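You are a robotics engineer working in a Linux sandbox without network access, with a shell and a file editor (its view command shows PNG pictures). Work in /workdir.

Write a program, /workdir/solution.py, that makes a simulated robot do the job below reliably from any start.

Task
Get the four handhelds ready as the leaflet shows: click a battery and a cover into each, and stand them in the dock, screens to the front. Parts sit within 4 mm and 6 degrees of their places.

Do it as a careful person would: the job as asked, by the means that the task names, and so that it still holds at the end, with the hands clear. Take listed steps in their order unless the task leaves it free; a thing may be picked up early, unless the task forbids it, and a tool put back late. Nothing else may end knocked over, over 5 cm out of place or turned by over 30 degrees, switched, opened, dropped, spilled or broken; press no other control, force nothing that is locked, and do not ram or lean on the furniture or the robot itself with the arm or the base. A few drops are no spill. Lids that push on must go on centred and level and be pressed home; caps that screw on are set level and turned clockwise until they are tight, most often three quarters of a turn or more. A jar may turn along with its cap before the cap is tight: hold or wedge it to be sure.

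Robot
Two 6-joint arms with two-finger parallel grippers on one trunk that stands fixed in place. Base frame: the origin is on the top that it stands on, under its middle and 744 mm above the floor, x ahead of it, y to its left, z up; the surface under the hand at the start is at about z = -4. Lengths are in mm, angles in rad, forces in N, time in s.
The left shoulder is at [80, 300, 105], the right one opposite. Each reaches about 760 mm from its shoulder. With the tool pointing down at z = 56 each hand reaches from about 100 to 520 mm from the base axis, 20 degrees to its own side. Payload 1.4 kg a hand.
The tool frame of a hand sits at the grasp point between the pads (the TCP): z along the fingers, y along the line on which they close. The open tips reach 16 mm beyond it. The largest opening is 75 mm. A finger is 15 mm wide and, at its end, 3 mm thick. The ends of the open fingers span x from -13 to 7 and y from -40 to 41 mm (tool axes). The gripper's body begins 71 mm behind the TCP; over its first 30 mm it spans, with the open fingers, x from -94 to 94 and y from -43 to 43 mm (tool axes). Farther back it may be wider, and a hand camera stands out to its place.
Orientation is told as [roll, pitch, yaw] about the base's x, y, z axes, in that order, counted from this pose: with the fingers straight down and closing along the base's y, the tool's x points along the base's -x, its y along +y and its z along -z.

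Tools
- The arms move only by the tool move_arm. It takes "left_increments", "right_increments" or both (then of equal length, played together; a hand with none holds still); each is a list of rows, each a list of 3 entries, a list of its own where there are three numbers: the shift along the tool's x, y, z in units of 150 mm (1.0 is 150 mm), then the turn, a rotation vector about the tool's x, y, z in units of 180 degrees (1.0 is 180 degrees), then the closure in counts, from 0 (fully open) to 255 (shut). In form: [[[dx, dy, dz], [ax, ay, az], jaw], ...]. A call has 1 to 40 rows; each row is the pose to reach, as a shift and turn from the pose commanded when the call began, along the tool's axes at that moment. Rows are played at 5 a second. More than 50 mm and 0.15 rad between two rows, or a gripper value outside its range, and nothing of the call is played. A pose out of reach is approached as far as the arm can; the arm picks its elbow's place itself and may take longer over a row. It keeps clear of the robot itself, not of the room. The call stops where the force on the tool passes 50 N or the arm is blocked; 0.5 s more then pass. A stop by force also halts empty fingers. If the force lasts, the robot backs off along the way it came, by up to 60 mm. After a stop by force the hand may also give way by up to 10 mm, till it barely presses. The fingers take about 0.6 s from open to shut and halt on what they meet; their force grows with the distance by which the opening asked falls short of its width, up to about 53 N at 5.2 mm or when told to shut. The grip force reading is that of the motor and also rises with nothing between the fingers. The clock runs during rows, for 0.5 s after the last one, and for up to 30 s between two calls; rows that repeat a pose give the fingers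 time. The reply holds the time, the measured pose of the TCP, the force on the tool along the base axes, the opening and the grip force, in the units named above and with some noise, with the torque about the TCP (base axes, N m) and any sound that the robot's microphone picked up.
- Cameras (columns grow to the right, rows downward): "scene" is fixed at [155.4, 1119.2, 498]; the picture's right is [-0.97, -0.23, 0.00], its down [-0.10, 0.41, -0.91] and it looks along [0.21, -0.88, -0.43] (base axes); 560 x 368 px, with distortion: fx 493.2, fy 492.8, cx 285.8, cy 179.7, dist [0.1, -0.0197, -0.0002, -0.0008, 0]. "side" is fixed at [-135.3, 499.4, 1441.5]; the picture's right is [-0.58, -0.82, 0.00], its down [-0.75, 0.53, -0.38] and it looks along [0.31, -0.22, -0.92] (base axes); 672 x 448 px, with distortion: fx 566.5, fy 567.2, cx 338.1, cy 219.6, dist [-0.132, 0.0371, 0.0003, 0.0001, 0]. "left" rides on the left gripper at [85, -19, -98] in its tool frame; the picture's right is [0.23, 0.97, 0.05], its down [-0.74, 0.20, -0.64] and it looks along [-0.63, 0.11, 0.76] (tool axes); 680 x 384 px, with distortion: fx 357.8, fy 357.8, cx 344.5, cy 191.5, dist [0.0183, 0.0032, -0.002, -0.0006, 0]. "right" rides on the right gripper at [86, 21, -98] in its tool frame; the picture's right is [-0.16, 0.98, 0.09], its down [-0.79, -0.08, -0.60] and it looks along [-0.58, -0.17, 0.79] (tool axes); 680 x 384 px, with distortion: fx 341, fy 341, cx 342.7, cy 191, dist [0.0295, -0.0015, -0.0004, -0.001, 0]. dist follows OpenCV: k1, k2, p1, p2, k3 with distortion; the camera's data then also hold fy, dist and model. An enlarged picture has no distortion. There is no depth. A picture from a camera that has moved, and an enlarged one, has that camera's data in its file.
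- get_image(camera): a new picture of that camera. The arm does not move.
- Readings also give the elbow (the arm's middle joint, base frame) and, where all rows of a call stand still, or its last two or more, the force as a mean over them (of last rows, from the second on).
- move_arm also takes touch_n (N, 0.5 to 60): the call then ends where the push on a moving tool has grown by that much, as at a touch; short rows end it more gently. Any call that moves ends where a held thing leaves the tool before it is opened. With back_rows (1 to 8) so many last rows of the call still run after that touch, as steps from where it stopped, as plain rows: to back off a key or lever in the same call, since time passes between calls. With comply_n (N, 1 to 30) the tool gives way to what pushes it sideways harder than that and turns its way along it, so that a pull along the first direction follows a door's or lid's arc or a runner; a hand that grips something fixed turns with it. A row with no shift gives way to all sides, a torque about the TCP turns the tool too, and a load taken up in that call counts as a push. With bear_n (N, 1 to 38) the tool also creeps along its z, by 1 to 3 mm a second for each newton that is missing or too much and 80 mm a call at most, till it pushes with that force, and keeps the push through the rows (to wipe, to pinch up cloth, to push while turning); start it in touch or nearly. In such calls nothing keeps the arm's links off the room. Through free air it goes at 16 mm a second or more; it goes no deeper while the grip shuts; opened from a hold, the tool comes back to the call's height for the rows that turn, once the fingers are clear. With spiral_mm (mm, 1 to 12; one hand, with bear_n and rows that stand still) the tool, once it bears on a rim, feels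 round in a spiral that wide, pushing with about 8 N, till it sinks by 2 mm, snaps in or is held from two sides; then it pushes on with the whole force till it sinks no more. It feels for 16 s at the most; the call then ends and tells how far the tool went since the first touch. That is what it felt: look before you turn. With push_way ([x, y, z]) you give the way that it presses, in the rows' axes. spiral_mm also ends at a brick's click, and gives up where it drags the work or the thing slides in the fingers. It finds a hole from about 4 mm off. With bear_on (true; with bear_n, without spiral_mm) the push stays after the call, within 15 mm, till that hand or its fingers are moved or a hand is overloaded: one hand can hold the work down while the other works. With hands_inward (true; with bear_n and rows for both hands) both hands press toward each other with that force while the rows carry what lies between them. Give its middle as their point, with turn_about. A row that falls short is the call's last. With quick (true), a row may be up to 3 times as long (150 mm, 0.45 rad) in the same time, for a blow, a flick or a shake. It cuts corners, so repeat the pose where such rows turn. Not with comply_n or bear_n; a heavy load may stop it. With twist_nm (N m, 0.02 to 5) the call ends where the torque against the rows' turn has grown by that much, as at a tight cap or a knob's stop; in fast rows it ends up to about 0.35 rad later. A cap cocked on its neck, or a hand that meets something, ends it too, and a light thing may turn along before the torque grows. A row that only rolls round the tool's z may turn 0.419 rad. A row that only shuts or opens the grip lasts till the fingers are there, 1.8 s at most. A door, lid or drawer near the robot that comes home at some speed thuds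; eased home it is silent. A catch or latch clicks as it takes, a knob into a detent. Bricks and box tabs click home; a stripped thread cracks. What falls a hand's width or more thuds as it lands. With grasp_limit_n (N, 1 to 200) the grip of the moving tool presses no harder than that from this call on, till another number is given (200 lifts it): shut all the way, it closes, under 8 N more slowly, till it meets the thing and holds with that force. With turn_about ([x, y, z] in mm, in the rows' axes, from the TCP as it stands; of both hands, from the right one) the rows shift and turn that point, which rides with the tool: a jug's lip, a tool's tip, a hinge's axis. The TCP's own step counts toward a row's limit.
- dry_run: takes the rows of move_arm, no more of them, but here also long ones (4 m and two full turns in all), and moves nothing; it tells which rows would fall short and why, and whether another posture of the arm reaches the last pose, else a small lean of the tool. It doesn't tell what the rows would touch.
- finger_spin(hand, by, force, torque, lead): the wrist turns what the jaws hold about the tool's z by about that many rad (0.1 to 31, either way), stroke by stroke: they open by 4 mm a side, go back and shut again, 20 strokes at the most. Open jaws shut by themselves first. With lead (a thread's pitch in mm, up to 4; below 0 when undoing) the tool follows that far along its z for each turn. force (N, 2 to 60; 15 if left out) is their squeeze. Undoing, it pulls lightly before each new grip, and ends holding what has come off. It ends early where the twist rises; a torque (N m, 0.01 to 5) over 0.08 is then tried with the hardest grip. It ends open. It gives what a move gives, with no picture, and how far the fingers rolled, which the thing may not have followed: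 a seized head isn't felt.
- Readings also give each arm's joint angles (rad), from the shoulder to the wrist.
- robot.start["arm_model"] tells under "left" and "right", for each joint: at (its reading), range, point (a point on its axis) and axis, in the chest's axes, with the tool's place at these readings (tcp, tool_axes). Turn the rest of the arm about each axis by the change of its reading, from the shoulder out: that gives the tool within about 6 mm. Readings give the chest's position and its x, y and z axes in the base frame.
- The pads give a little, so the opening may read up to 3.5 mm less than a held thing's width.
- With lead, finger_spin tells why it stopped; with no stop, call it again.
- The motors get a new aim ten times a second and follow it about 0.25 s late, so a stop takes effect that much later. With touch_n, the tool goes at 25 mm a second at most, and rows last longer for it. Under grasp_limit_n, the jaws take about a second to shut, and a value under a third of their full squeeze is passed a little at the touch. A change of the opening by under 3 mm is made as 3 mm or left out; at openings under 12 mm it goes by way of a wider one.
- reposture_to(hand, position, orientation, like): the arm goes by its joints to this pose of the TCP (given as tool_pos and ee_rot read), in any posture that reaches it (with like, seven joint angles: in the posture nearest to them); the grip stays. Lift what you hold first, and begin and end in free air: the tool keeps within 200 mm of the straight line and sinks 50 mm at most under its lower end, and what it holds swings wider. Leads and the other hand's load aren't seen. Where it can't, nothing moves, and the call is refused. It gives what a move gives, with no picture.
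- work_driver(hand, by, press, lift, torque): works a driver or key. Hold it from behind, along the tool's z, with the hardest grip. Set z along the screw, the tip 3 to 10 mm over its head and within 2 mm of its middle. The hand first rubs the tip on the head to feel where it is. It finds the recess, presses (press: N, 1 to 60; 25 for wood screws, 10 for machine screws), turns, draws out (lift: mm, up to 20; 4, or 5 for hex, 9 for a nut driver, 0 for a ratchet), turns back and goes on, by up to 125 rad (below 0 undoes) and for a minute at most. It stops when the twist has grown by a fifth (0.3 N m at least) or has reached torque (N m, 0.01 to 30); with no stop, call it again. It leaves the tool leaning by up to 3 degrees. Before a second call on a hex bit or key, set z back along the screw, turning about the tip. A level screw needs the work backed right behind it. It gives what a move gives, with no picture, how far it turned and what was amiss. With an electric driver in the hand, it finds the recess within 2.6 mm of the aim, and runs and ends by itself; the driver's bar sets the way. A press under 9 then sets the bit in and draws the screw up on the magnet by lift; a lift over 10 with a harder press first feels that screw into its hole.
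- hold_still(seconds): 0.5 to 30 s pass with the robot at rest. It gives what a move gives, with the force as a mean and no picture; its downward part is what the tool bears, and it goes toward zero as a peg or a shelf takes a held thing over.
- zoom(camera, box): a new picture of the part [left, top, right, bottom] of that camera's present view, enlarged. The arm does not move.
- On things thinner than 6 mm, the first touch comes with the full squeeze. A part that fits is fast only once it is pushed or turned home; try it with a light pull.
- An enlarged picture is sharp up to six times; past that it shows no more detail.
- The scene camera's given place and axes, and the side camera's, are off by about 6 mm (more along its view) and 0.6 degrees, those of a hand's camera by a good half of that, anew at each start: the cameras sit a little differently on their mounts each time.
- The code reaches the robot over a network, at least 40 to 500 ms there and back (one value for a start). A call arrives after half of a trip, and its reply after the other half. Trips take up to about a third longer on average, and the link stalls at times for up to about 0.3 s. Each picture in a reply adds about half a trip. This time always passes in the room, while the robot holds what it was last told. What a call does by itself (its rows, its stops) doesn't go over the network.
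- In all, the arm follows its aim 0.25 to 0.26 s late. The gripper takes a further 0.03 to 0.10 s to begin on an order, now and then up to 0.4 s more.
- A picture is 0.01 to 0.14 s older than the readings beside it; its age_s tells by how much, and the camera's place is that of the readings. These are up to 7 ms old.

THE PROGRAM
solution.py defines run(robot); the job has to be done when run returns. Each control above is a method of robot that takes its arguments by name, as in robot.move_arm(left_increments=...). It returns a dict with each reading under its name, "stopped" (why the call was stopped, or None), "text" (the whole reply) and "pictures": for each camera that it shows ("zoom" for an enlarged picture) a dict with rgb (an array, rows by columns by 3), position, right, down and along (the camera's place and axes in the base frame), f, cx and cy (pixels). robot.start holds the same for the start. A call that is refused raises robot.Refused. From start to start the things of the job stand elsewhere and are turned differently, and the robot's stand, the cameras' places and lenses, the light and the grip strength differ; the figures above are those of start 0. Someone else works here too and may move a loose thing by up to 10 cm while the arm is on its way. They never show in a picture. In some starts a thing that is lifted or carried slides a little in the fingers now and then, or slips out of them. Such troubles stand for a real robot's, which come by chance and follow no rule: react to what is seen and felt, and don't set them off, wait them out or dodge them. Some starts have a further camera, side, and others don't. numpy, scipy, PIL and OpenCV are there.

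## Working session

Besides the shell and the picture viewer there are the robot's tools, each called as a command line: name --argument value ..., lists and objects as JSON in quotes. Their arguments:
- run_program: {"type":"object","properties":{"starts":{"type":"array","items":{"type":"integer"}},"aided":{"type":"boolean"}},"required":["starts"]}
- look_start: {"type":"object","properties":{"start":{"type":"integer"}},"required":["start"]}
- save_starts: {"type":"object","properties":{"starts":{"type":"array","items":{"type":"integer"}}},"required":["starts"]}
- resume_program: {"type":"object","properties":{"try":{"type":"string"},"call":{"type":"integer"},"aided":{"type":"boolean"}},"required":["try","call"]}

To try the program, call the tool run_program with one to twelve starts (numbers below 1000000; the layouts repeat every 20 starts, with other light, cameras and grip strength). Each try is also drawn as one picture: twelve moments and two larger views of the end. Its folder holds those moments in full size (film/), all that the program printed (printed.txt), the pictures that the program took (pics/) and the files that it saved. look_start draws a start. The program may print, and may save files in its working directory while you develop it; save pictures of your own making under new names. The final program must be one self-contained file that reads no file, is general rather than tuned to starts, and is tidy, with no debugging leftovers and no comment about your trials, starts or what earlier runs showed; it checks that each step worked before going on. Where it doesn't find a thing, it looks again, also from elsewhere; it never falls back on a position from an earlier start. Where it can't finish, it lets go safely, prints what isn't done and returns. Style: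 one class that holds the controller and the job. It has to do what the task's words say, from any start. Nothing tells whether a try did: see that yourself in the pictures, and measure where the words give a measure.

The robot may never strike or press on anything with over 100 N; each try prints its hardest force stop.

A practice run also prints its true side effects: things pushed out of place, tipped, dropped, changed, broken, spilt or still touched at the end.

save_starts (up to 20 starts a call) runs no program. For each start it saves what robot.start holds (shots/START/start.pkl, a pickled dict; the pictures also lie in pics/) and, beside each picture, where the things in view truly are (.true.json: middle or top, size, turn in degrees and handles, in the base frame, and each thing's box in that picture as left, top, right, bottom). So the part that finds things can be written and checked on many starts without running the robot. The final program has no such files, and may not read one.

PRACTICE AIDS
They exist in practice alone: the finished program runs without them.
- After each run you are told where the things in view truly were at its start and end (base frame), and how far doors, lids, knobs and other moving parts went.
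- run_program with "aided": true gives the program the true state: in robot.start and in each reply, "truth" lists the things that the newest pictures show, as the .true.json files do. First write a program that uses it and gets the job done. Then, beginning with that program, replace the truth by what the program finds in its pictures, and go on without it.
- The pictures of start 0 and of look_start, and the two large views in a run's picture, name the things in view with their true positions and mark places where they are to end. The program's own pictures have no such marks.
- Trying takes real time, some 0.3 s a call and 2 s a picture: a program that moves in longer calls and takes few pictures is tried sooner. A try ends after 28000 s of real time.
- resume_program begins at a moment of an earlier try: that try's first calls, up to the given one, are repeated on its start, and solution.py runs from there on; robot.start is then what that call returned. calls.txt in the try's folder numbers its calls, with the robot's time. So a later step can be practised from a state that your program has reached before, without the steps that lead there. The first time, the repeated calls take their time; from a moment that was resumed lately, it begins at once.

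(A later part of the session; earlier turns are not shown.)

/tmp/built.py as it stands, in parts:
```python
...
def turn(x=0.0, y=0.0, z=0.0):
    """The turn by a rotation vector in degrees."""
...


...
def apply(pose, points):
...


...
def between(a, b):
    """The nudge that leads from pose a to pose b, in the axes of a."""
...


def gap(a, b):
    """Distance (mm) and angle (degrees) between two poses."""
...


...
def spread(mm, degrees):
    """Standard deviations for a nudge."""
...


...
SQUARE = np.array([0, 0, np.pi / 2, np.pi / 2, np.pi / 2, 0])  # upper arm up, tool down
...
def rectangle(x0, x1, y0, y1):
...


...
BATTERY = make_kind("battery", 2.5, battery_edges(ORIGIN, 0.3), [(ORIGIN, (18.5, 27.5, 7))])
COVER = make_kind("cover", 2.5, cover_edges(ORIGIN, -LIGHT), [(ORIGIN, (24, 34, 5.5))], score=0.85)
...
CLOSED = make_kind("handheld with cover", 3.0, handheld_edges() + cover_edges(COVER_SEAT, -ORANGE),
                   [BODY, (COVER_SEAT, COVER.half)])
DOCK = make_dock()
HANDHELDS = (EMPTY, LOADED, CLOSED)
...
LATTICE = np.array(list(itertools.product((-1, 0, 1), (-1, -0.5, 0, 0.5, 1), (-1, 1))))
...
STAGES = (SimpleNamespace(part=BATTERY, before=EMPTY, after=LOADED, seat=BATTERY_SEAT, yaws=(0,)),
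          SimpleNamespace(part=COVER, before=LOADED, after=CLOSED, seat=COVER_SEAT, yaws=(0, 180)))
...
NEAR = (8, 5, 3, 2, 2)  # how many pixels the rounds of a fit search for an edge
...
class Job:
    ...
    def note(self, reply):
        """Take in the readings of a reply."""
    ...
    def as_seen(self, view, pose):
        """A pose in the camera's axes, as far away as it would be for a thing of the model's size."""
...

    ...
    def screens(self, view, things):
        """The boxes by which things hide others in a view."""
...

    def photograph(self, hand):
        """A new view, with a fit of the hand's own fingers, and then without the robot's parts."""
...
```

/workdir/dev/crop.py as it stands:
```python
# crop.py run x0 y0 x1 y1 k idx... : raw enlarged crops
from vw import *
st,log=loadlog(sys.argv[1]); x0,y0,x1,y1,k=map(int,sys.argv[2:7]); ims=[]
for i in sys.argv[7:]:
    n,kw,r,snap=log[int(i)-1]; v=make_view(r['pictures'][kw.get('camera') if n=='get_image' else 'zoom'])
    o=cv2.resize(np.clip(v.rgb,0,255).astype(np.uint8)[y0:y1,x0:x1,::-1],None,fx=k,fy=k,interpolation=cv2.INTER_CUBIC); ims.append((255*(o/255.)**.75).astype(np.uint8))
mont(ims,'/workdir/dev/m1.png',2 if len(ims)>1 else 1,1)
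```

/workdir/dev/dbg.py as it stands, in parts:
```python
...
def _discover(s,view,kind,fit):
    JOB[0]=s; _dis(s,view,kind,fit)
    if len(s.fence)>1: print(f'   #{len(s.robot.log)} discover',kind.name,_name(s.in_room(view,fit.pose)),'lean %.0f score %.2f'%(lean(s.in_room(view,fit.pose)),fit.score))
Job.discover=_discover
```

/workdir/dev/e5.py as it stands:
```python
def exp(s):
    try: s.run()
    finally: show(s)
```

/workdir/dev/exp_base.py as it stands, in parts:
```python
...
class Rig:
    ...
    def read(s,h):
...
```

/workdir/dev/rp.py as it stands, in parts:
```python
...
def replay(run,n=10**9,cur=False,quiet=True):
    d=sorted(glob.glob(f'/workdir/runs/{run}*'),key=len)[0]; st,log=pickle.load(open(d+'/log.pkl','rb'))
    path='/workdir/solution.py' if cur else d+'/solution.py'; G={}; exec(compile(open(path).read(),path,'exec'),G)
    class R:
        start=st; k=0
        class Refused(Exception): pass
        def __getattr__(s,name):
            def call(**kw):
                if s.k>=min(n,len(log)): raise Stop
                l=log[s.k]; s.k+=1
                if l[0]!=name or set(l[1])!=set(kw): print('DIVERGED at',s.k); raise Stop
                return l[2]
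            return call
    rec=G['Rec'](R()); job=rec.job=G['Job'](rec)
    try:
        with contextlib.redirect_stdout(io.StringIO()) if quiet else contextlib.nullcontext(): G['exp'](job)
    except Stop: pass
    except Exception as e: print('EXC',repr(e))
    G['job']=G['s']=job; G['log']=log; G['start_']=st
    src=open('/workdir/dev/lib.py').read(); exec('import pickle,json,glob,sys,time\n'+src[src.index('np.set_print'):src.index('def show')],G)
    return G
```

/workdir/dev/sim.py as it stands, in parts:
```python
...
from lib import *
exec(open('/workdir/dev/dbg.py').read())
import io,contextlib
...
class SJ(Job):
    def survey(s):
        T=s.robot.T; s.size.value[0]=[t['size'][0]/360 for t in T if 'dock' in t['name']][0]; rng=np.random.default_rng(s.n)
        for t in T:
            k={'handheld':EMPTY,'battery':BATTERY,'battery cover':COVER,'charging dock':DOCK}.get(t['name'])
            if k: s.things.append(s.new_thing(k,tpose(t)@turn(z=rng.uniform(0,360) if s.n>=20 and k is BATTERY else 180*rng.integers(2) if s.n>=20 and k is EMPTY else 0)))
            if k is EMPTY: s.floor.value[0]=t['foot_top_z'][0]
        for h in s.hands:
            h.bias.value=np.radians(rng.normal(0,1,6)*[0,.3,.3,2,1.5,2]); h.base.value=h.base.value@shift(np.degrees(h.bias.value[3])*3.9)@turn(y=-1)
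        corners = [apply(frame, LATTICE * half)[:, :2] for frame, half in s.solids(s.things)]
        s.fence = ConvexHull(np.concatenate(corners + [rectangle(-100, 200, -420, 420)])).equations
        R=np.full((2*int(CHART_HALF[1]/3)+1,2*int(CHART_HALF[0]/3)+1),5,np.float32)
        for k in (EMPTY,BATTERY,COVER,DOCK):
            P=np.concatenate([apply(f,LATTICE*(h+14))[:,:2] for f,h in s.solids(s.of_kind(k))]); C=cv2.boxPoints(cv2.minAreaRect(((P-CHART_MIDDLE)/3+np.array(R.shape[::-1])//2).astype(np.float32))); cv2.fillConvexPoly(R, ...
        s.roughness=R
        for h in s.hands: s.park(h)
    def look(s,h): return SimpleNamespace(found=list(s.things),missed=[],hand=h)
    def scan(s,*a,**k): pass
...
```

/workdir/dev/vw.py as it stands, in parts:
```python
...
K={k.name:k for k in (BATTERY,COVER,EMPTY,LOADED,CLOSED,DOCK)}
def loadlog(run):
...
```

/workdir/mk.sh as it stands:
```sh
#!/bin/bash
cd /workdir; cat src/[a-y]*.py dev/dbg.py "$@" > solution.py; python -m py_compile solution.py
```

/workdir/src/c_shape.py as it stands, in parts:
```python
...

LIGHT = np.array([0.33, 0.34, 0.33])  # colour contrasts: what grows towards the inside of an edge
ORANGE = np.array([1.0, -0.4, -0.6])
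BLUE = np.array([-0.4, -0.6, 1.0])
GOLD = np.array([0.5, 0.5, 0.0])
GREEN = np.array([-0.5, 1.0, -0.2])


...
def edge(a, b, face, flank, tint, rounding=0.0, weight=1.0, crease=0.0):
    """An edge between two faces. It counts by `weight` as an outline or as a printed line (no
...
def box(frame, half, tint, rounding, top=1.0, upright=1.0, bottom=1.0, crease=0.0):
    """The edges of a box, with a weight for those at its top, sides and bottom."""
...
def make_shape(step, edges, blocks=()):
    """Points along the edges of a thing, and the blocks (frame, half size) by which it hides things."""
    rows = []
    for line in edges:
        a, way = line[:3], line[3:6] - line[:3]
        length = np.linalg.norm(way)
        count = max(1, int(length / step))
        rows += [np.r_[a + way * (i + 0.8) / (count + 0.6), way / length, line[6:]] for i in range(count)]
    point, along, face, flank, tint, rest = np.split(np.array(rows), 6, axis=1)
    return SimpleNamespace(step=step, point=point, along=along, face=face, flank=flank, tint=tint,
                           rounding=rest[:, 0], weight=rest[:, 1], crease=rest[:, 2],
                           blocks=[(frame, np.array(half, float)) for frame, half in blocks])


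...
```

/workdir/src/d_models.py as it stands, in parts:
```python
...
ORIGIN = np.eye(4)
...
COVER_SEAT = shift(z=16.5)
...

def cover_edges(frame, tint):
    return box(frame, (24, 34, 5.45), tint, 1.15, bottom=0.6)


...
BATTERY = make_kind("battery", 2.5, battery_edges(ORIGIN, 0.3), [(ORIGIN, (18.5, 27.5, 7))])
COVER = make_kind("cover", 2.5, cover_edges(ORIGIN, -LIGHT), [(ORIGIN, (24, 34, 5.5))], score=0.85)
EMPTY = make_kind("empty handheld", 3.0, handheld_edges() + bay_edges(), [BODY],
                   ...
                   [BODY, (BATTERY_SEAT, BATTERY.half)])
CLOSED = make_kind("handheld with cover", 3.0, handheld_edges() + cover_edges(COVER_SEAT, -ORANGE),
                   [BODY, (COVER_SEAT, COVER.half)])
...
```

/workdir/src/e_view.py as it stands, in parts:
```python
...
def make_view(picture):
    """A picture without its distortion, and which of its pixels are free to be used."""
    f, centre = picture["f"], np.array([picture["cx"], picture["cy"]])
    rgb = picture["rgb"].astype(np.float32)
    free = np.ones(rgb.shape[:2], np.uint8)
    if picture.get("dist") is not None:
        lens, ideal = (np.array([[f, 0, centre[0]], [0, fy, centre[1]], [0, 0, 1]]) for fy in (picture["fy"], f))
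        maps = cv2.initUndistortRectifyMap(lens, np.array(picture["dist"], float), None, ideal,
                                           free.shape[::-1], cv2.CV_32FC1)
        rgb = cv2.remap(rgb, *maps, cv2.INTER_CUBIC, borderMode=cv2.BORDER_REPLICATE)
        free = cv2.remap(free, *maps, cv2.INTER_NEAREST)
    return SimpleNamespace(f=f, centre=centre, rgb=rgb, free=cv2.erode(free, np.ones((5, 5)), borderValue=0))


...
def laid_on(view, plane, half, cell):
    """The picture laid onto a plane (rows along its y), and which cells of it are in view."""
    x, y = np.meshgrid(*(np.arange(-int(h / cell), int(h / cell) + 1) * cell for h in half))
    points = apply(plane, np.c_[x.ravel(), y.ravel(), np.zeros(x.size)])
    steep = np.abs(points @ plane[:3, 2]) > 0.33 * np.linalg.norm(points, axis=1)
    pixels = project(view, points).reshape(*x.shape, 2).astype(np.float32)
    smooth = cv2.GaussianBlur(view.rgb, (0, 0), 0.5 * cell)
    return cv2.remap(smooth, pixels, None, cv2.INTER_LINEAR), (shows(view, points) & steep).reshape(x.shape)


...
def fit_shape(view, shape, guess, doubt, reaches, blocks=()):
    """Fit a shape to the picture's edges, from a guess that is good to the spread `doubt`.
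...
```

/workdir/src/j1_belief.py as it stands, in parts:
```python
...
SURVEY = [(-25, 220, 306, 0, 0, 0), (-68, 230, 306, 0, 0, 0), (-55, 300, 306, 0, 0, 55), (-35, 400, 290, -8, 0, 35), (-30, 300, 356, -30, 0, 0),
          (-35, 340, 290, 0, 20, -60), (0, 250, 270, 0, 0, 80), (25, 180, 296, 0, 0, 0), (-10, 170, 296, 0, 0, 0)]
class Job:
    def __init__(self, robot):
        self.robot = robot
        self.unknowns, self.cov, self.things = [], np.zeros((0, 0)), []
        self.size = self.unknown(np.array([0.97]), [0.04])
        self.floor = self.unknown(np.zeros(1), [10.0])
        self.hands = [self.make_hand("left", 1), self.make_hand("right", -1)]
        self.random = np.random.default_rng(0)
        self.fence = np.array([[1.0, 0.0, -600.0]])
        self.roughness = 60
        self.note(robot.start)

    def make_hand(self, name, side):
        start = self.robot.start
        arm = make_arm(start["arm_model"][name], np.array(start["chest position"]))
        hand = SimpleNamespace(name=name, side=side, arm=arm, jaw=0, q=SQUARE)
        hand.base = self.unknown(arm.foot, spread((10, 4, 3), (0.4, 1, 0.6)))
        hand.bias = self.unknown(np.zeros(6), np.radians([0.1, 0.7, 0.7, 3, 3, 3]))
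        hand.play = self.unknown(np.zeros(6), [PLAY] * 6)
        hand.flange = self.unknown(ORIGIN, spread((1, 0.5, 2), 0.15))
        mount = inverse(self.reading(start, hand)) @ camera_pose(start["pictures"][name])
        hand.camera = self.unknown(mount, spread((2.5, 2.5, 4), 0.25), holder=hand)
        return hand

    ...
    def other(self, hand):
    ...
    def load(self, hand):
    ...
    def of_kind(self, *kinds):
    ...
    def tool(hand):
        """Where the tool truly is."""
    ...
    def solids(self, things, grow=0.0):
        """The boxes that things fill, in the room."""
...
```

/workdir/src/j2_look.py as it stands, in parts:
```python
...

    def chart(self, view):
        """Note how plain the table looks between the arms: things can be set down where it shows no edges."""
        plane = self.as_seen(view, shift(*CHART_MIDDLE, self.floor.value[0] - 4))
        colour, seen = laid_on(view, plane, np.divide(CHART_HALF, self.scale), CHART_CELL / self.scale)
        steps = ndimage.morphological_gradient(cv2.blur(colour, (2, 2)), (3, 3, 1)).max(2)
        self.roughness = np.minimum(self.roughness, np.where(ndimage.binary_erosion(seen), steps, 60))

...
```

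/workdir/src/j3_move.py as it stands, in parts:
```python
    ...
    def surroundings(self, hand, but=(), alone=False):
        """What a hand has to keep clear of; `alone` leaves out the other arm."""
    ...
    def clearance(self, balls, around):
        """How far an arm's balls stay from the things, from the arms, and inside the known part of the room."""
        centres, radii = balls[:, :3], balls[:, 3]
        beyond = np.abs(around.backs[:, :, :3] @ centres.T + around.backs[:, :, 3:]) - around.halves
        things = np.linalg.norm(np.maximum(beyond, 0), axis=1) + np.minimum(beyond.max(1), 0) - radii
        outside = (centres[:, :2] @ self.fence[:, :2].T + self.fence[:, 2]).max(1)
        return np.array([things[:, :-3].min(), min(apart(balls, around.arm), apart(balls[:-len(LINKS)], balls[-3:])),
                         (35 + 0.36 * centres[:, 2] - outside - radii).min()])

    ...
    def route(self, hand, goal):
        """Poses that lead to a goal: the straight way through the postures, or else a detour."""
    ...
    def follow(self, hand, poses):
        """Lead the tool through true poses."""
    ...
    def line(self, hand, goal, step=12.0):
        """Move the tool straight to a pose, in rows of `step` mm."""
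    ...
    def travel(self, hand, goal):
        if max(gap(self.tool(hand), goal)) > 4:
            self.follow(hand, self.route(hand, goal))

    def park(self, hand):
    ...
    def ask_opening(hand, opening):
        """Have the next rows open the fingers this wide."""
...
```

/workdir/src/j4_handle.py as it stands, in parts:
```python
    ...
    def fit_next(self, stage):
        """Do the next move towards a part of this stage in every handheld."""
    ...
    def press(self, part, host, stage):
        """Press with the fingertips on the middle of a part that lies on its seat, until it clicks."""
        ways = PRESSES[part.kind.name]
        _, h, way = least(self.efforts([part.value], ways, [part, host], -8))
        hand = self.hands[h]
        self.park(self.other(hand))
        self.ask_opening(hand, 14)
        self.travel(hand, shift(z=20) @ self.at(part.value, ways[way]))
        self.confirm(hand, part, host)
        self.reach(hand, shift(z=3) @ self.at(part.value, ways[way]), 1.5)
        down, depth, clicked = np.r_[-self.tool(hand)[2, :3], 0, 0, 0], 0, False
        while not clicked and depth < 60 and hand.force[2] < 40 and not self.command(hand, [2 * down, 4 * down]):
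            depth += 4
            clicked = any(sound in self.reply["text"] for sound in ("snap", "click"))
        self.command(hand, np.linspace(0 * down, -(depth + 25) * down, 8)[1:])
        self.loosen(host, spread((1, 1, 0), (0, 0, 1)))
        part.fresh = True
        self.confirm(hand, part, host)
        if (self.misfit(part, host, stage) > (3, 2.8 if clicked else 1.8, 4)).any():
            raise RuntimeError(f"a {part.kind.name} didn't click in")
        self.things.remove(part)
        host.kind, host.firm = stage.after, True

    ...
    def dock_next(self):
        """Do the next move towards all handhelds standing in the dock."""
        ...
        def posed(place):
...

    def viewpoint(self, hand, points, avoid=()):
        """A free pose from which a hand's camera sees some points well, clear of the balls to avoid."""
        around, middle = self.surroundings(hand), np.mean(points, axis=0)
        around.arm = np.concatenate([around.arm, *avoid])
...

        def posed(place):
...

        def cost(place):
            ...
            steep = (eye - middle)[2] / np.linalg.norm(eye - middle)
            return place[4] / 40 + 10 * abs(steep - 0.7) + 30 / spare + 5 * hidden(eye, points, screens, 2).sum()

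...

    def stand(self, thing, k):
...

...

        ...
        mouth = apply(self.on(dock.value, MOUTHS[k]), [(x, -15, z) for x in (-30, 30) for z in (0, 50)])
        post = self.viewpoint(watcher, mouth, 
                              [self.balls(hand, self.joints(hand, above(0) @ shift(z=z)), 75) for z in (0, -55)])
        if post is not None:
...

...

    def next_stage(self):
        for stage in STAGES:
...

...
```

View /workdir/dev/m1.png

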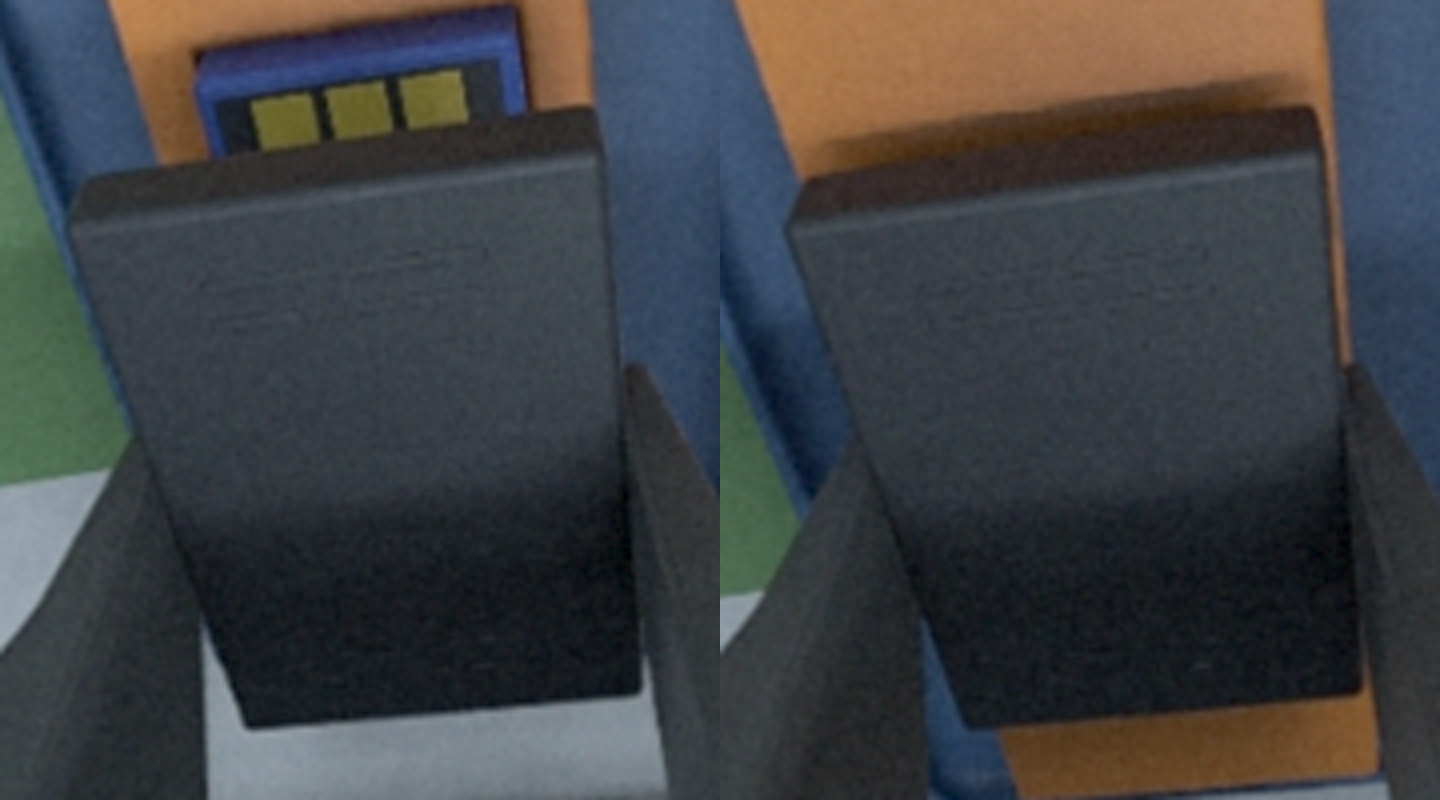

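```bash
cd /workdir && python - <<'E'
def sub(p,*pairs):
    s=open(p).read()
    for a,b in pairs:
        assert a in s,(p,a); s=s.replace(a,b)
    open(p,'w').write(s)
open('dev/ed.py','w').write('''def sub(p,*pairs):
    p='/workdir/'+p; s=open(p).read()
    for a,b in pairs:
        assert a in s,(p,a); s=s.replace(a,b)
    open(p,'w').write(s)
def span(p,a,b,new):
    p='/workdir/'+p; s=open(p).read(); i=s.index(a); j=s.index(b,i) if b else len(s); open(p,'w').write(s[:i]+new+s[j:])
''')
sub('src/c_shape.py',
('''LIGHT = np.array([0.33, 0.34, 0.33])  # colour contrasts: what grows towards the inside of an edge
ORANGE = np.array([1.0, -0.4, -0.6])
BLUE = np.array([-0.4, -0.6, 1.0])
GOLD = np.array([0.5, 0.5, 0.0])
GREEN = np.array([-0.5, 1.0, -0.2])
''','''# Tints, as shares of red, green, blue and saturation: what grows towards the inside of an edge.
LIGHT = np.array([0.33, 0.34, 0.33, 0.0])
ORANGE = np.array([1.0, -0.4, -0.6, 0.0])
BLUE = np.array([-0.4, -0.6, 1.0, 0.0])
GOLD = np.array([0.5, 0.5, 0.0, 0.0])
GREEN = np.array([-0.5, 1.0, -0.2, 0.0])
SLATE = np.array([-0.15, -0.2, -0.2, -0.8])
'''),
('''    point, along, face, flank, tint, rest = np.split(np.array(rows), 6, axis=1)''','''    point, along, face, flank, tint, rest = np.split(np.array(rows), (3, 6, 9, 12, 16), axis=1)'''))
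sub('src/d_models.py',('def cover_edges(frame, tint):\n    return box(frame, (24, 34, 5.45), tint,','def cover_edges(frame):\n    return box(frame, (24, 34, 5.45), SLATE,'),('cover_edges(ORIGIN, -LIGHT)','cover_edges(ORIGIN)'),('cover_edges(COVER_SEAT, -ORANGE)','cover_edges(COVER_SEAT)'))
sub('src/e_view.py',('''    return SimpleNamespace(f=f, centre=centre, rgb=rgb, free=cv2.erode(free, np.ones((5, 5)), borderValue=0))''',
'''    smooth = cv2.GaussianBlur(rgb, (0, 0), 0.7)
    colour = np.dstack([rgb, 100 * np.ptp(smooth, axis=2) / (np.abs(smooth).max(2) + 25)])
    return SimpleNamespace(f=f, centre=centre, colour=colour, free=cv2.erode(free, np.ones((5, 5)), borderValue=0))'''),('view.rgb','view.colour'))
for f in ('dev/lib.py','dev/crop.py'):
    s=open(f).read().replace('view.rgb','view.colour[...,:3]').replace('v.rgb','v.colour[...,:3]'); open(f,'w').write(s)
sub('src/j4_handle.py',('hand.force[2] < 40 and','hand.force[2] < 44 and'))
E
cat > dev/ft.py <<'E'
# ft.py run kind idx... : refit things of a kind in logged pictures with the current models
from vw import *
st,log=loadlog(sys.argv[1])
class R:
    start=st
    def get_image(s,camera): return s.r
r=R(); job=Job(r)
ids=[int(a)-1 for a in sys.argv[3:]] or [i for i,l in enumerate(log) if l[0]=='get_image']
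def setup(i):
    n,kw,r.r,snap=log[i]; sn=pickle.loads(snap); job.note(next(l[2] for l in log[i::-1] if l[0]!='get_image'))
    for u,v in zip(job.unknowns[:12],sn['values']): u.value=v
    job.things=[SimpleNamespace(kind=K[k],value=P,holder=None,held=h) for k,P,h in sn['things']]
    return job.photograph(job.hands[kw['camera']=='right'])
if __name__=='__main__':
  for i in ids:
    v=setup(i)
    for t in job.things:
        if t.kind.name!=sys.argv[2]: continue
        g=job.as_seen(v,t.value); f=fit_shape(v,t.kind.shape,g,spread(8,4),NEAR,job.screens(v,[o for o in job.things if o is not t]))
        if f.amount>20: print(i+1,t.held or '',t.value[:2,3].round(),'score %.2f amount %.0f'%(f.score,f.amount),(between(g,f.pose)*[1,1,1,57,57,57]).round(1),(np.sqrt(np.diag(f.noise))*[1,1,1,57,57,57]).round(1))
E
cd dev; export OMP_NUM_THREADS=1 OPENBLAS_NUM_THREADS=1; python ft.py 012 cover
```

```text
22  [ 249. -216.] score 1.00 amount 53 [-0.4 -4.4  2.  -0.1 -0.7 -0.1] [0.2 0.6 0.8 0.5 0.7 0.3]
22  [ 340. -222.] score 1.00 amount 32 [-1.8 -3.6  2.7 -0.1 -0.5 -0.2] [0.1 1.2 1.1 0.5 1.1 0.4]
24  [ 258. -304.] score 1.00 amount 37 [-2.1 -0.5 -1.2  0.4  0.1 -0.2] [0.7 1.6 1.3 0.5 0.8 0.5]
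24  [ 252. -214.] score 1.00 amount 39 [-2.  -0.2 -0.8  0.2 -0.2 -0.2] [0.8 1.  1.3 0.6 0.8 0.5]
26  [ 341. -220.] score 1.00 amount 43 [ 1.1  0.7  0.  -0.2 -0.3  0.1] [0.7 0.3 0.9 0.8 0.5 0.5]
30  [ 252. -214.] score 1.00 amount 71 [-0.2  1.3  0.7 -0.3  0.3  0.3] [0.1 0.2 0.6 0.8 0.9 0.2]
30  [ 341. -220.] score 1.00 amount 59 [ 0.7  1.4  1.2 -0.3 -0.6  0.4] [0.1 0.1 0.6 2.1 1.9 0.3]
32  [ 258. -303.] score 1.00 amount 49 [-1.4 -0.1 -0.1  0.1 -0.1 -0. ] [0.4 0.2 0.6 0.8 0.7 0.5]
32  [ 252. -214.] score 1.00 amount 35 [-1.3  0.1 -0.3  0.2 -0.1 -0.1] [0.5 0.3 1.7 2.2 3.8 0.9]
32  [ 341. -220.] score 1.00 amount 41 [-1.2  0.4 -0.4  0.3  0.3 -0.2] [0.3 0.3 0.7 2.4 2.6 0.8]
34  [ 258. -303.] score 1.00 amount 44 [ 0.  -0.2 -0.5  0.4  0.1 -0.1] [0.4 0.4 1.  0.7 1.3 0.4]
34  [ 252. -214.] score 1.00 amount 41 [-0.1 -0.2  0.1  0.2  0.3 -0.3] [1.2 1.9 2.3 2.  1.8 1.1]
34  [ 341. -220.] score 1.00 amount 46 [-0.3 -0.7 -1.   0.3  0.  -0.1] [0.4 0.9 0.9 0.4 0.7 0.3]
34  [ 366. -299.] score 1.00 amount 23 [ 0.1 -0.4 -0.8 -0.   0.6 -0.2] [4.7 1.7 4.7 1.2 1.8 1.1]
36  [ 258. -303.] score 0.99 amount 41 [-0.4  0.1 -0.2 -0.   0.5  0.2] [0.4 0.7 1.1 0.8 1.1 0.4]
36  [ 252. -214.] score 1.00 amount 34 [-0.2  0.3 -0.7 -0.   0.4  0.2] [0.5 0.6 1.1 0.8 1.2 0.6]
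36  [ 342. -220.] score 1.00 amount 29 [-0.1  0.3 -0.7  0.2  0.5  0. ] [0.5 1.8 1.6 0.7 1.2 0.6]
36  [ 367. -299.] score 0.99 amount 31 [ 0.7 -0.2 -1.1 -0.4  0.3  0.1] [1.6 1.1 1.6 0.9 0.9 0.9]
103  [ 343. -222.] score 1.00 amount 41 [-0.1 -2.1  0.6 -0.3  0.1  0.2] [0.9 1.  1.1 0.5 0.4 0.4]
106  [ 343. -222.] score 1.00 amount 29 [-1.  -1.3  0.  -0.1  0.2 -0.1] [2.9 3.9 3.4 1.5 1.1 1.3]
110  [ 343. -222.] score 1.00 amount 30 [-0.7 -1.7  0.7 -0.3  0.3  0.1] [2.9 3.8 3.4 1.5 1.1 1.3]
112  [ 344. -222.] score 1.00 amount 29 [-0.9  0.3 -1.1 -0.1  0.3 -0.1] [3.  3.9 3.4 1.4 1.1 1.3]
115  [ 344. -222.] score 1.00 amount 38 [-1.2 -0.8  0.2 -0.3  0.3  0. ] [1.1 1.3 1.3 0.6 0.5 0.4]
118  [ 254. -216.] score 1.00 amount 39 [-0.3  0.5 -0.3 -0.2  0.2 -0. ] [0.9 0.7 1.1 0.8 0.5 0.5]
118  [ 344. -222.] score 1.00 amount 47 [-0.5  0.1 -0.6 -0.3  0.3  0.2] [0.8 0.6 0.7 0.4 0.4 0.5]
118  [ 369. -301.] score 1.00 amount 33 [-0.6 -0.2 -0.  -0.2  0.2 -0.1] [0.2 1.8 0.9 0.4 0.7 0.4]
127  [ 254. -216.] score 1.00 amount 45 [-0.   0.3 -0.2 -0.3 -0.1  0.1] [0.7 0.5 0.9 0.6 0.4 0.4]
127  [ 344. -222.] score 1.00 amount 45 [ 0.2  0.1 -0.2 -0.3 -0.   0.1] [0.9 0.7 0.8 0.5 0.5 0.5]
127  [ 369. -301.] score 1.00 amount 36 [ 0.2 -0.2 -0.3 -0.1  0.   0.1] [0.2 1.8 1.  0.4 0.7 0.4]
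161  [ 259. -305.] score 1.00 amount 50 [ 0.1  0.4  0.1 -0.1  0.   0.1] [2.6 0.5 3.8 0.6 3.  0.5]
161  [ 367. -301.] score 1.00 amount 74 [ 0.1  1.   0.3 -0.2  0.4  0.1] [0.1 0.2 0.3 0.4 0.7 0.2]
163  [ 259. -305.] score 1.00 amount 44 [ 0.1  0.4  0.3 -0.1 -0.1  0.2] [3.2 0.6 3.6 0.6 2.7 0.5]
163  [ 368. -301.] score 0.97 amount 79 [-0.1  0.6 -0.2 -0.3  0.3  0.2] [0.1 0.1 0.2 0.3 0.5 0.1]
169  [ 253. -215.] score 1.00 amount 43 [-0.6  0.4 -0.5 -0.3  0.  -0. ] [0.8 0.6 1.  0.6 0.4 0.4]
169  [ 343. -221.] score 1.00 amount 45 [-0.7  0.2 -0.6 -0.2  0.1  0.1] [0.9 0.7 0.8 0.4 0.5 0.5]
169 right [268. -52.] score 0.96 amount 51 [-0.1 -1.  -0.2 -0.3  0.1 -0.2] [0.1 0.2 0.2 0.3 0.5 0.2]
173  [ 253. -215.] score 1.00 amount 34 [ 0.1 -0.3  0.3 -0.2  0.1 -0.1] [2.4 2.4 3.1 1.8 1.5 1.5]
173  [ 343. -221.] score 1.00 amount 48 [-0.3 -0.7  0.2 -0.3  0.   0. ] [0.8 0.7 0.6 0.3 0.4 0.5]
173 right [268. -54.] score 1.00 amount 50 [-0.  -0.2 -0.3 -0.1  0.2  0. ] [0.1 0.2 0.2 0.3 0.5 0.2]
176  [ 253. -215.] score 1.00 amount 34 [ 0.1  0.2 -0.3 -0.   0.1 -0. ] [2.4 2.4 3.1 1.8 1.5 1.5]
176  [ 343. -221.] score 1.00 amount 48 [-0.2 -0.3 -0.7 -0.2  0.   0.2] [0.8 0.7 0.6 0.4 0.4 0.5]
176 right [268. -53.] score 0.95 amount 52 [ 0.1  0.3 -0.1 -0.6  0.1  0.2] [0.1 0.2 0.3 0.3 0.5 0.2]
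178  [ 253. -215.] score 1.00 amount 31 [-0.1  0.2 -0.1 -0.1  0.4  0. ] [2.6 2.6 3.2 1.8 1.5 1.6]
178  [ 343. -221.] score 1.00 amount 49 [-0.5 -0.3 -0.5 -0.2  0.4  0.2] [0.8 0.6 0.6 0.3 0.4 0.5]
178 right [268. -52.] score 1.00 amount 52 [-0.  -0.2 -0.5 -0.4  0.2  0.1] [0.1 0.2 0.2 0.3 0.5 0.2]
```

```bash
cd /workdir && ls -la --time-style=full-iso runs/012_start3 | head && ./mk.sh dev/e5.py
```

```text
total 49952
drwxr-xr-x  4 agent agent     4096 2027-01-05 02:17:52.645909733 +0000 .
drwxr-xr-x 17 agent agent     4096 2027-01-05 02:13:04.957899218 +0000 ..
-rw-r--r--  1 agent agent     3648 1970-01-01 00:00:00.000000000 +0000 calls.txt
drwxr-xr-x  2 agent agent     4096 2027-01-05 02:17:52.625909732 +0000 film
-rw-r--r--  1 agent agent  1525037 1970-01-01 00:00:00.000000000 +0000 film.png
-rw-r--r--  1 agent agent 49513871 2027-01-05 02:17:35.589909110 +0000 log.pkl
drwxr-xr-x  2 agent agent     4096 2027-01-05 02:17:35.458728245 +0000 pics
-rw-r--r--  1 agent agent     6678 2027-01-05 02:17:35.593909110 +0000 printed.txt
-rw-r--r--  1 agent agent    74043 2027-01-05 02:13:04.965812608 +0000 solution.py
```

run_program --starts '[3]' --aided true

```text
start 3: the program crashed; ended at 210 s after 122 calls; force stops 0; side effects: none; picture: runs/013_start3/film.png
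truly, at the start (base frame, mm): charging dock middle [457.0, 53.0, 22.0], turned -89.0 degrees; handheld middle [273.0, 197.0, 6.0], turned -99.0 degrees; handheld middle [271.0, 121.0, 6.0], turned 80.0 degrees; handheld middle [273.0, 28.0, 6.0], turned 85.0 degrees; handheld middle [266.0, -49.0, 6.0], turned 91.0 degrees; battery middle [233.0, 393.0, 2.0], turned 104.0 degrees; battery cover middle [251.0, -210.0, 1.0], turned 74.0 degrees; battery middle [234.0, 321.0, 2.0], turned 96.0 degrees; battery cover middle [257.0, -299.0, 1.0], turned 53.0 degrees; battery middle [339.0, 380.0, 2.0], turned 61.0 degrees; battery cover middle [340.0, -215.0, 1.0], turned 90.0 degrees; battery middle [321.0, 310.0, 2.0], turned 96.0 degrees; battery cover middle [365.0, -294.0, 1.0], turned -150.0 degrees; cover tray middle [299.0, -254.0, -4.0], turned -85.0 degrees; battery tray middle [282.0, 353.0, -4.0], turned -95.0 degrees; leaflet middle [529.0, 472.0, 127.0], turned -85.0 degrees
truly, at the end (base frame, mm): charging dock middle [457.0, 53.0, 22.0], turned -89.0 degrees; handheld middle [273.0, 198.0, 6.0], turned -99.0 degrees; handheld middle [270.0, 120.0, 6.0], turned 80.0 degrees; handheld middle [272.0, 28.0, 6.0], turned 85.0 degrees; handheld middle [266.0, -49.0, 6.0], turned 91.0 degrees; battery middle [298.0, 351.0, 2.0], turned 106.0 degrees; battery cover middle [251.0, -210.0, 1.0], turned 74.0 degrees; battery middle [273.0, 198.0, 17.0], turned -99.0 degrees; battery cover middle [257.0, -299.0, 1.0], turned 53.0 degrees; battery middle [270.0, 120.0, 17.0], turned 79.0 degrees; battery cover middle [340.0, -215.0, 1.0], turned 90.0 degrees; battery middle [272.0, 28.0, 17.0], turned 86.0 degrees; battery cover middle [365.0, -294.0, 1.0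], turned -150.0 degrees; battery tray middle [282.0, 353.0, -4.0], turned -95.0 degrees; cover tray middle [299.0, -254.0, -4.0], turned -85.0 degrees; teal t-shirt middle [326.0, -515.0, 31.0], its own corners (two of the hem, then the upper outer ends) [[311.0, -482.0, -3.0], [299.0, -506.0, -3.0], [349.0, -586.0, -4.0], [252.0, -421.0, -4.0]], the middle of its top edge [351.0, -459.0, -2.0], 19% lying open
  misfit [0.19 5.84 0.28]
   misfit [0.15 8.12 1.42]
#81 t156 PRESS batt[270, 20, 29] handH[270, 20, 10] 
   #88 l F [ 1.3 -0.4 10.5] z 47.1 op 15.2
   #89 l F [ 0.7  2.6 19.6] z 45.9 op 15.2
   #90 l F [ 4.7  0.9 24.4] z 43.3 op 15.2
   #91 l F [ 4.1 -0.5 25.3] z 40.4 op 15.2 heard: snap
   misfit [0.35 0.54 0.69]
#93 t169 PICK L batt[232, 312, 6] g(0,0,y0)
#101 t181 INSERT batt[232, 312, 52] handH[270, 189, 10]  0
   misfit [0.06 6.1  0.24]
   misfit [0.37 8.23 0.41]
#111 t195 PRESS batt[270, 189, 29] handH[270, 190, 10] 
   #117 l F [-3.3 -1.6 13.9] z 47.3 op 14.0
   #118 l F [ 0.5 -0.4 12.1] z 43.7 op 14.0 heard: snap
   misfit [0.36 0.76 0.44]
#120 t205 PICK L batt[231, 385, 6] g(-90,-10,y5)
   #122 missed batt[231, 385, 6]
    cover [ 253.9 -307.     4.8] 52.3 0.0
    cover [ 247.8 -217.4    4.6] 73.9 0.0
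    cover [ 337.7 -223.3    4.6] 89.6 0.0
    cover [ 362.6 -302.7    4.7] 29.4 0.0
    dock [454.7  44.5  -4.6] -88.6 0.2
    empty handheld [263.2 -56.4  10. ] 90.4 0.5
    handheld with battery [269.9  19.7   9.8] 85.4 0.7
    handheld with battery [268.1 112.4  10. ] 79.5 0.3
    handheld with battery [271.1 190.1   9.9] -98.9 0.4
Traceback (most recent call last):
  File "solution.py", line 1425, in run
    try: exp(job)
         ~~~^^^^^
  File "solution.py", line 1474, in exp
    try: s.run()
         ~~~~~^^
  File "solution.py", line 1395, in run
    self.fit_next(stage)
    ~~~~~~~~~~~~~^^^^^^^
  File "solution.py", line 1188, in fit_next
    return self.pick(self.hands[hand], parts[part], grasps[grasp])
           ~~~~~~~~~^^^^^^^^^^^^^^^^^^^^^^^^^^^^^^^^^^^^^^^^^^^^^^
  File "solution.py", line 1439, in g
    JOB[0]=s; print(f'#{len(s.robot.log)} t{s.reply["clock"]:.0f}',n.upper(),*[_name(x) for x in a]); return f(s,*a,**k)
                                                                                                             ~^^^^^^^^^^
  File "solution.py", line 1114, in pick
    self.confirm(hand, thing)
    ~~~~~~~~~~~~^^^^^^^^^^^^^
  File "solution.py", line 1060, in confirm
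    self.lose(thing, "is no longer at its place")
    ~~~~~~~~~^^^^^^^^^^^^^^^^^^^^^^^^^^^^^^^^^^^^
  File "solution.py", line 1050, in lose
    raise RuntimeError(f"a {thing.kind.name} {why}")
RuntimeError: a battery is no longer at its place
```

```bash
cd /workdir/dev && python - <<'E'
from ed import *
sub('src/j1_belief.py',('''        self.fence = np.array([[1.0, 0.0, -600.0]])
''','''        self.fences = [np.array([[1.0, 0.0, -600.0]])] * 2
        self.last_seen = None
'''),('hand = SimpleNamespace(name=name, side=side, arm=arm, jaw=0, q=SQUARE)','hand = SimpleNamespace(name=name, side=side, arm=arm, jaw=0, q=SQUARE, retreat=None)'))
span('src/j2_look.py','        corners = [apply(frame, LATTICE','    def chart','''        self.fences = [self.outline((*HANDHELDS, BATTERY, COVER), 420), self.outline((*HANDHELDS, COVER, DOCK), 200)]

    def outline(self, kinds, width):
        """The half planes that bound the table between the robot and some kinds of things."""
        corners = [apply(frame, LATTICE * half)[:, :2] for frame, half in self.solids(self.of_kind(*kinds))]
        return ConvexHull(np.concatenate(corners + [rectangle(-100, 200, -420, width)])).equations

''')
sub('src/j3_move.py',('''        outside = (centres[:, :2] @ self.fence[:, :2].T + self.fence[:, 2]).max(1)
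''','''        trays, dock = ((centres[:, :2] @ fence[:, :2].T + fence[:, 2]).max(1) for fence in self.fences)
'''),('(35 + 0.36 * centres[:, 2] - outside - radii).min()','(np.maximum(35 + 0.36 * centres[:, 2] - trays, 20 - dock) - radii).min()'),
('''            self.follow(hand, self.route(hand, goal))
''','''            hand.retreat = None
            self.follow(hand, self.route(hand, goal))
        hand.retreat = goal
'''))
span('src/j4_handle.py','    def next_stage',None,'''    def missing(self):
        """The names of the things that the job needs and whose places aren't known."""
        empty, loaded, closed, batteries, covers, docks = (
            len(self.of_kind(kind)) for kind in (*HANDHELDS, BATTERY, COVER, DOCK))
        lacks = {"the dock": docks < 1, "a handheld": empty + loaded + closed < 4, "a battery": batteries < empty,
                 "a cover": covers < empty + loaded}
        return [name for name in lacks if lacks[name]]

    def search(self):
        """Look for what is missing: around the place where it was last seen, and then all over the table."""
        for radius in () if self.last_seen is None else (0, 0, 60, 100, 140):
            spot = np.r_[self.last_seen[:2] + radius * self.random.normal(size=2), self.floor.value]
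            for hand in sorted(self.hands, key=lambda hand: 200 * bool(self.load(hand)) - hand.side * spot[1]):
                post = self.viewpoint(hand, [spot], 1.0, 330)
                if post is not None:
                    self.glance(hand, post)
                if not self.missing():
                    return
        for hand, posture in itertools.product(self.hands, SURVEY):
            self.glance(hand, self.posed(hand, posture) @ turn(z=self.random.uniform(-20, 20)))
            if not self.missing():
                return
        raise RuntimeError(f"{' and '.join(self.missing())} can't be found")

    def glance(self, hand, post):
        self.park(self.other(hand))
        if not self.load(hand):
            self.ask_opening(hand, 75)
        self.travel(hand, post)
        self.scan(self.look(hand))

    def back_off(self):
        """Bring the hands back into free air after a step was broken off."""
        for hand in self.hands:
            if hand.retreat is not None and gap(self.tool(hand), hand.retreat)[0] > 10:
                self.line(hand, hand.retreat, 8)

    def step(self):
        """Do what comes next; gives whether there was anything left to do."""
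        stages = [stage for stage in STAGES
                  if self.of_kind(stage.before) or not all(host.firm for host in self.of_kind(stage.after))]
        if self.missing():
            self.search()
        elif stages:
            self.fit_next(stages[0])
        elif not all(map(self.docked, self.of_kind(CLOSED))):
            self.dock_next()
        else:
            return False
        return True

    def run(self):
        self.survey()
        setbacks = 0
        while setbacks < 6:
            try:
                if not self.step():
                    break
            except RuntimeError as why:
                print(f"Setback: {why}.")
                setbacks += 1
                self.back_off()
        for hand in self.hands:
            self.park(hand)
''')
sub('src/j4_handle.py',('def viewpoint(self, hand, points, avoid=()):','def viewpoint(self, hand, points, slope, distance, avoid=()):'),
('around, middle = self.surroundings(hand), np.mean(points, axis=0)','around, middle = self.surroundings(hand, alone=not avoid), np.mean(points, axis=0)'),
('return place[4] / 40 + 10 * abs(steep - 0.7) +','return abs(place[4] - distance) / 40 + 10 * abs(steep - slope) +'),
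('self.viewpoint(watcher, mouth, \n','self.viewpoint(watcher, mouth, 0.7, 180,\n'))
sub('dev/dbg.py',('len(s.fence)>1','len(s.fences[0])>1'))
span('dev/sim.py','        corners = [apply','        R=np.full','        s.fences = [s.outline((*HANDHELDS, BATTERY, COVER), 420), s.outline((*HANDHELDS, COVER, DOCK), 200)]\n')
E
cd .. && ./mk.sh dev/e5.py && cd dev && export OMP_NUM_THREADS=1 OPENBLAS_NUM_THREADS=1 && python sim.py 3 12; (python sim.py $(seq 0 19) > /tmp/sim.txt 2>&1 &)
```

```text
3 ok docked 0 calls 37 t 60 cpu 0 relays 0 0 other 0 overs 0 setbacks 6 leaf 41 5
12 ok docked 0 calls 37 t 63 cpu 0 relays 0 0 other 0 overs 0 setbacks 6 leaf 15 1
```

run_program --starts '[3]' --aided true

```text
start 3: the program ran to its end; ended at 1110 s after 472 calls; force stops 1, the hardest at 53 N; side effects: none; picture: runs/014_start3/film.png
truly, at the start (base frame, mm): charging dock middle [457.0, 53.0, 22.0], turned -89.0 degrees; handheld middle [273.0, 197.0, 6.0], turned -99.0 degrees; handheld middle [271.0, 121.0, 6.0], turned 80.0 degrees; handheld middle [273.0, 28.0, 6.0], turned 85.0 degrees; handheld middle [266.0, -49.0, 6.0], turned 91.0 degrees; battery middle [233.0, 393.0, 2.0], turned 104.0 degrees; battery cover middle [251.0, -210.0, 1.0], turned 74.0 degrees; battery middle [234.0, 321.0, 2.0], turned 96.0 degrees; battery cover middle [257.0, -299.0, 1.0], turned 53.0 degrees; battery middle [339.0, 380.0, 2.0], turned 61.0 degrees; battery cover middle [340.0, -215.0, 1.0], turned 90.0 degrees; battery middle [321.0, 310.0, 2.0], turned 96.0 degrees; battery cover middle [365.0, -294.0, 1.0], turned -150.0 degrees; cover tray middle [299.0, -254.0, -4.0], turned -85.0 degrees; battery tray middle [282.0, 353.0, -4.0],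 turned -95.0 degrees; leaflet middle [529.0, 472.0, 127.0], turned -85.0 degrees
truly, at the end (base frame, mm): charging dock middle [457.0, 53.0, 22.0], turned -89.0 degrees; handheld middle [273.0, 199.0, 6.0], turned -99.0 degrees; handheld middle [271.0, 123.0, 6.0], turned 80.0 degrees; handheld middle [273.0, 28.0, 6.0], turned 85.0 degrees; handheld middle [266.0, -45.0, 6.0], turned 91.0 degrees; battery middle [266.0, -45.0, 17.0], turned 91.0 degrees; battery cover middle [273.0, 28.0, 23.0], turned 85.0 degrees; battery middle [273.0, 199.0, 17.0], turned -99.0 degrees; battery cover middle [257.0, -299.0, 1.0], turned 53.0 degrees; battery middle [273.0, 28.0, 17.0], turned 85.0 degrees; battery cover middle [340.0, -215.0, 1.0], turned 90.0 degrees; battery middle [271.0, 123.0, 17.0], turned 80.0 degrees; battery cover middle [266.0, -45.0, 22.0], turned -90.0 degrees; battery tray middle [282.0, 353.0, -4.0], turned -95.0 degrees; cover tray middle [299.0, -254.0, -4.0], turned -85.0 degrees; teal t-shirt middle [326.0, -515.0, 31.0], its own corners (two of the hem, then the upper outer ends) [[311.0, -482.0, -3.0], [299.0, -506.0, -3.0], [349.0, -586.0, -4.0], [252.0, -421.0, -4.0]], the middle of its top edge [351.0, -459.0, -2.0], 19% lying open
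  misfit [0.16 6.17 0.65]
   misfit [0.4  8.09 0.59]
#354 t951 PRESS batt[273, 190, 27] handH[273, 191, 8] 
   #359 l F [-1.  -2.   8.9] z 47.2 op 14.4
   #360 l F [-0.5 -1.5 14.9] z 45.6 op 14.2
   #361 l F [-0.9 -3.6 23.6] z 44.3 op 14.2
   #362 l F [-1.8 -4.5 25.8] z 41.2 op 14.2
   #363 l F [-2.5 -6.  32.8] z 39.6 op 14.2
   #364 l F [-2.1 -8.6 38.5] z 36.1 op 14.2 heard: snap
   misfit [0.47 0.59 0.46]
#366 t965 PICK L batt[339, 373, 4] g(-90,10,y5)
#373 t975 INSERT batt[339, 372, 51] handH[273, 21, 8]  0
   misfit [0.37 6.86 0.29]
   misfit [0.19 7.94 0.7 ]
#385 t988 PRESS batt[274, 22, 27] handH[274, 21, 8] 
   #390 l F [ 2.9 -3.3  9.6] z 47.4 op 14.4
   #391 l F [ 3.4 -1.2 11.9] z 45.4 op 14.4
   #392 l F [ 4.4 -1.  19. ] z 44.4 op 14.4
   #393 l F [ 3.4 -0.7 22.2] z 43.4 op 14.4
   #394 l F [ 2.1  0.2 23.8] z 39.5 op 14.4 heard: snap
   misfit [0.42 0.69 0.77]
#396 t1000 PICK L batt[233, 386, 5] g(-90,0,y5)
#403 t1011 INSERT batt[233, 387, 51] handH[266, -55, 8]  0
   misfit [0.28 5.9  0.32]
   misfit [0.41 8.23 0.65]
#413 t1024 PRESS batt[267, -55, 27] handH[268, -55, 8] 
   #420 r F [ 3.3  1.  12.5] z 45.2 op 14.0
   #421 r F [ 4.3 -0.3 20.2] z 44.1 op 14.0
   #422 r F [ 3.7 -0.7 24. ] z 42.8 op 14.0
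   #423 r F [ 2.3 -1.  23.7] z 39.1 op 14.0 heard: snap
   misfit [0.38 0.4  0.62]
#425 t1043 PICK R cove[366, -301, 4] g(-90,0,y5)
#433 t1053 INSERT cove[366, -301, 50] battH[267, -54, 8]  0
   #440 slid [ 0.2  1.9  0.7 -2.1 -0.5  0.6]
   misfit [2.07 5.33 2.38]
   misfit [0.17 0.94 0.63]
#443 t1064 PRESS cove[268, -51, 25] battH[268, -51, 8] 
   #448 r F [ 2.2  3.2 12.6] z 46.7 op 15.2
   #449 r F [ 3.4  1.8 17.6] z 45.6 op 15.0
   #450 r F [ 3.   0.9 23.7] z 44.2 op 15.0 heard: snap
   misfit [ 0.12 -0.36  0.86]
#452 t1074 PICK R cove[252, -216, 3] g(-90,0,y5)
#459 t1083 INSERT cove[252, -214, 51] battH[275, 23, 8]  0
   #461 slid [-0.   0.1  1.2  1.2 -0.1  0.5]
   #463 held not seen by right [(np.float64(0.8), 52), (np.float64(0.8), 52), (np.float64(1.0), 32)]
   misfit [0.44 3.2  0.64]
   misfit [0.38 1.03 0.64]
#468 t1095 PRESS cove[276, 22, 25] battH[276, 22, 8] 
Setback: a handheld with battery is no longer at its place.
    cover [ 259.3 -305.8    3.2] 52.4 0.1
    cover [276.4  21.8  24.8] 85.0 0.0
    cover [ 343.1 -222.1    3.1] 89.6 0.1
    dock [460.   46.1  -6.4] -88.6 0.2
    handheld with battery [275.9 193.1   7.9] -98.4 0.5
    handheld with battery [273.9 116.6   8.1] 79.7 0.2
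    handheld with cover [268.7 -51.2   8. ] 90.7 0.6
```

```bash
cd /workdir/dev; export OMP_NUM_THREADS=1 OPENBLAS_NUM_THREADS=1 && head -30 ../runs/014_start3/printed.txt | cut -c1-150; python sim.py 3 | head; head -3 /tmp/sim.txt
```

```text
   #4 missed handH[273, 192, 12]
#36 t95 PICK L batt[323, 301, 7] g(-90,0,y5)
#45 t110 INSERT batt[324, 302, 53] handH[273, 114, 10]  0
   misfit [0.35 6.08 0.27]
   misfit [0.21 8.06 0.26]
#57 t122 PRESS batt[272, 113, 28] handH[273, 113, 9] 
   #63 l F [-0.4 -1.7 13.5] z 46.8 op 14.6
   #64 l F [-0.7 -3.9 21. ] z 45.5 op 14.6
   #65 l F [-2.9 -5.2 26.2] z 43.8 op 14.6
   #66 l F [-2.5 -5.8 28.9] z 41.1 op 14.6
   #67 l F [-2.5 -4.7 29.2] z 37.2 op 14.6 heard: snap
Setback: a empty handheld is no longer at its place.
#69 t137 SEARCH
Setback: a handheld can't be found.
#136 t341 SEARCH
Setback: a handheld can't be found.
#204 t545 SEARCH
Setback: a handheld can't be found.
#272 t744 SEARCH
   #315 discover handheld with battery [272, 114, 9, 80] lean 1 score 0.98
   misfit [0. 0. 0.]
#315 t892 PRESS batt[273, 114, 20] handH[273, 114, 9] 
   #320 l F [ 0.3 -1.9 12.2] z 42.4 op 15.2
   #321 l F [-0.8 -3.3 21.7] z 41.5 op 15.2
   #322 l F [-1.  -2.9 25.7] z 39.6 op 15.2
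   #323 l F [-1.3 -3.3 31. ] z 37.1 op 15.2
   #324 l F [-1.2 -7.5 41.8] z 36.4 op 15.2
   #325 l F [-1.2 -2.1 19.6] z 41.9 op 15.2 stopped in row 2 (left hand): the force on the tool passed its limit at 53 N (the readings are from after 
   misfit [0.49 0.73 0.32]
#327 t909 PICK L batt[236, 312, 6] g(0,0,y0)
#2 t5 PICK L batt[321, 310, 2] g(-90,0,y5)
#7 t12 INSERT batt[321, 310, 50] handH[271, 121, 6]  0
#12 t20 PRESS batt[271, 121, 21] handH[271, 121, 6] 
Setback: a battery didn't click in.
#16 t28 PRESS batt[271, 121, 21] handH[271, 121, 6] 
Setback: a battery didn't click in.
#20 t33 PRESS batt[271, 121, 21] handH[271, 121, 6] 
Setback: a battery didn't click in.
#24 t39 PRESS batt[271, 121, 21] handH[271, 121, 6] 
Setback: a battery didn't click in.
0 ok docked 0 calls 37 t 57 cpu 0 relays 0 0 other 0 overs 0 setbacks 6 leaf 999 
1 ok docked 0 calls 37 t 58 cpu 0 relays 0 0 other 0 overs 0 setbacks 6 leaf 999 
2 ok docked 0 calls 37 t 62 cpu 0 relays 0 0 other 0 overs 0 setbacks 6 leaf 999 
```

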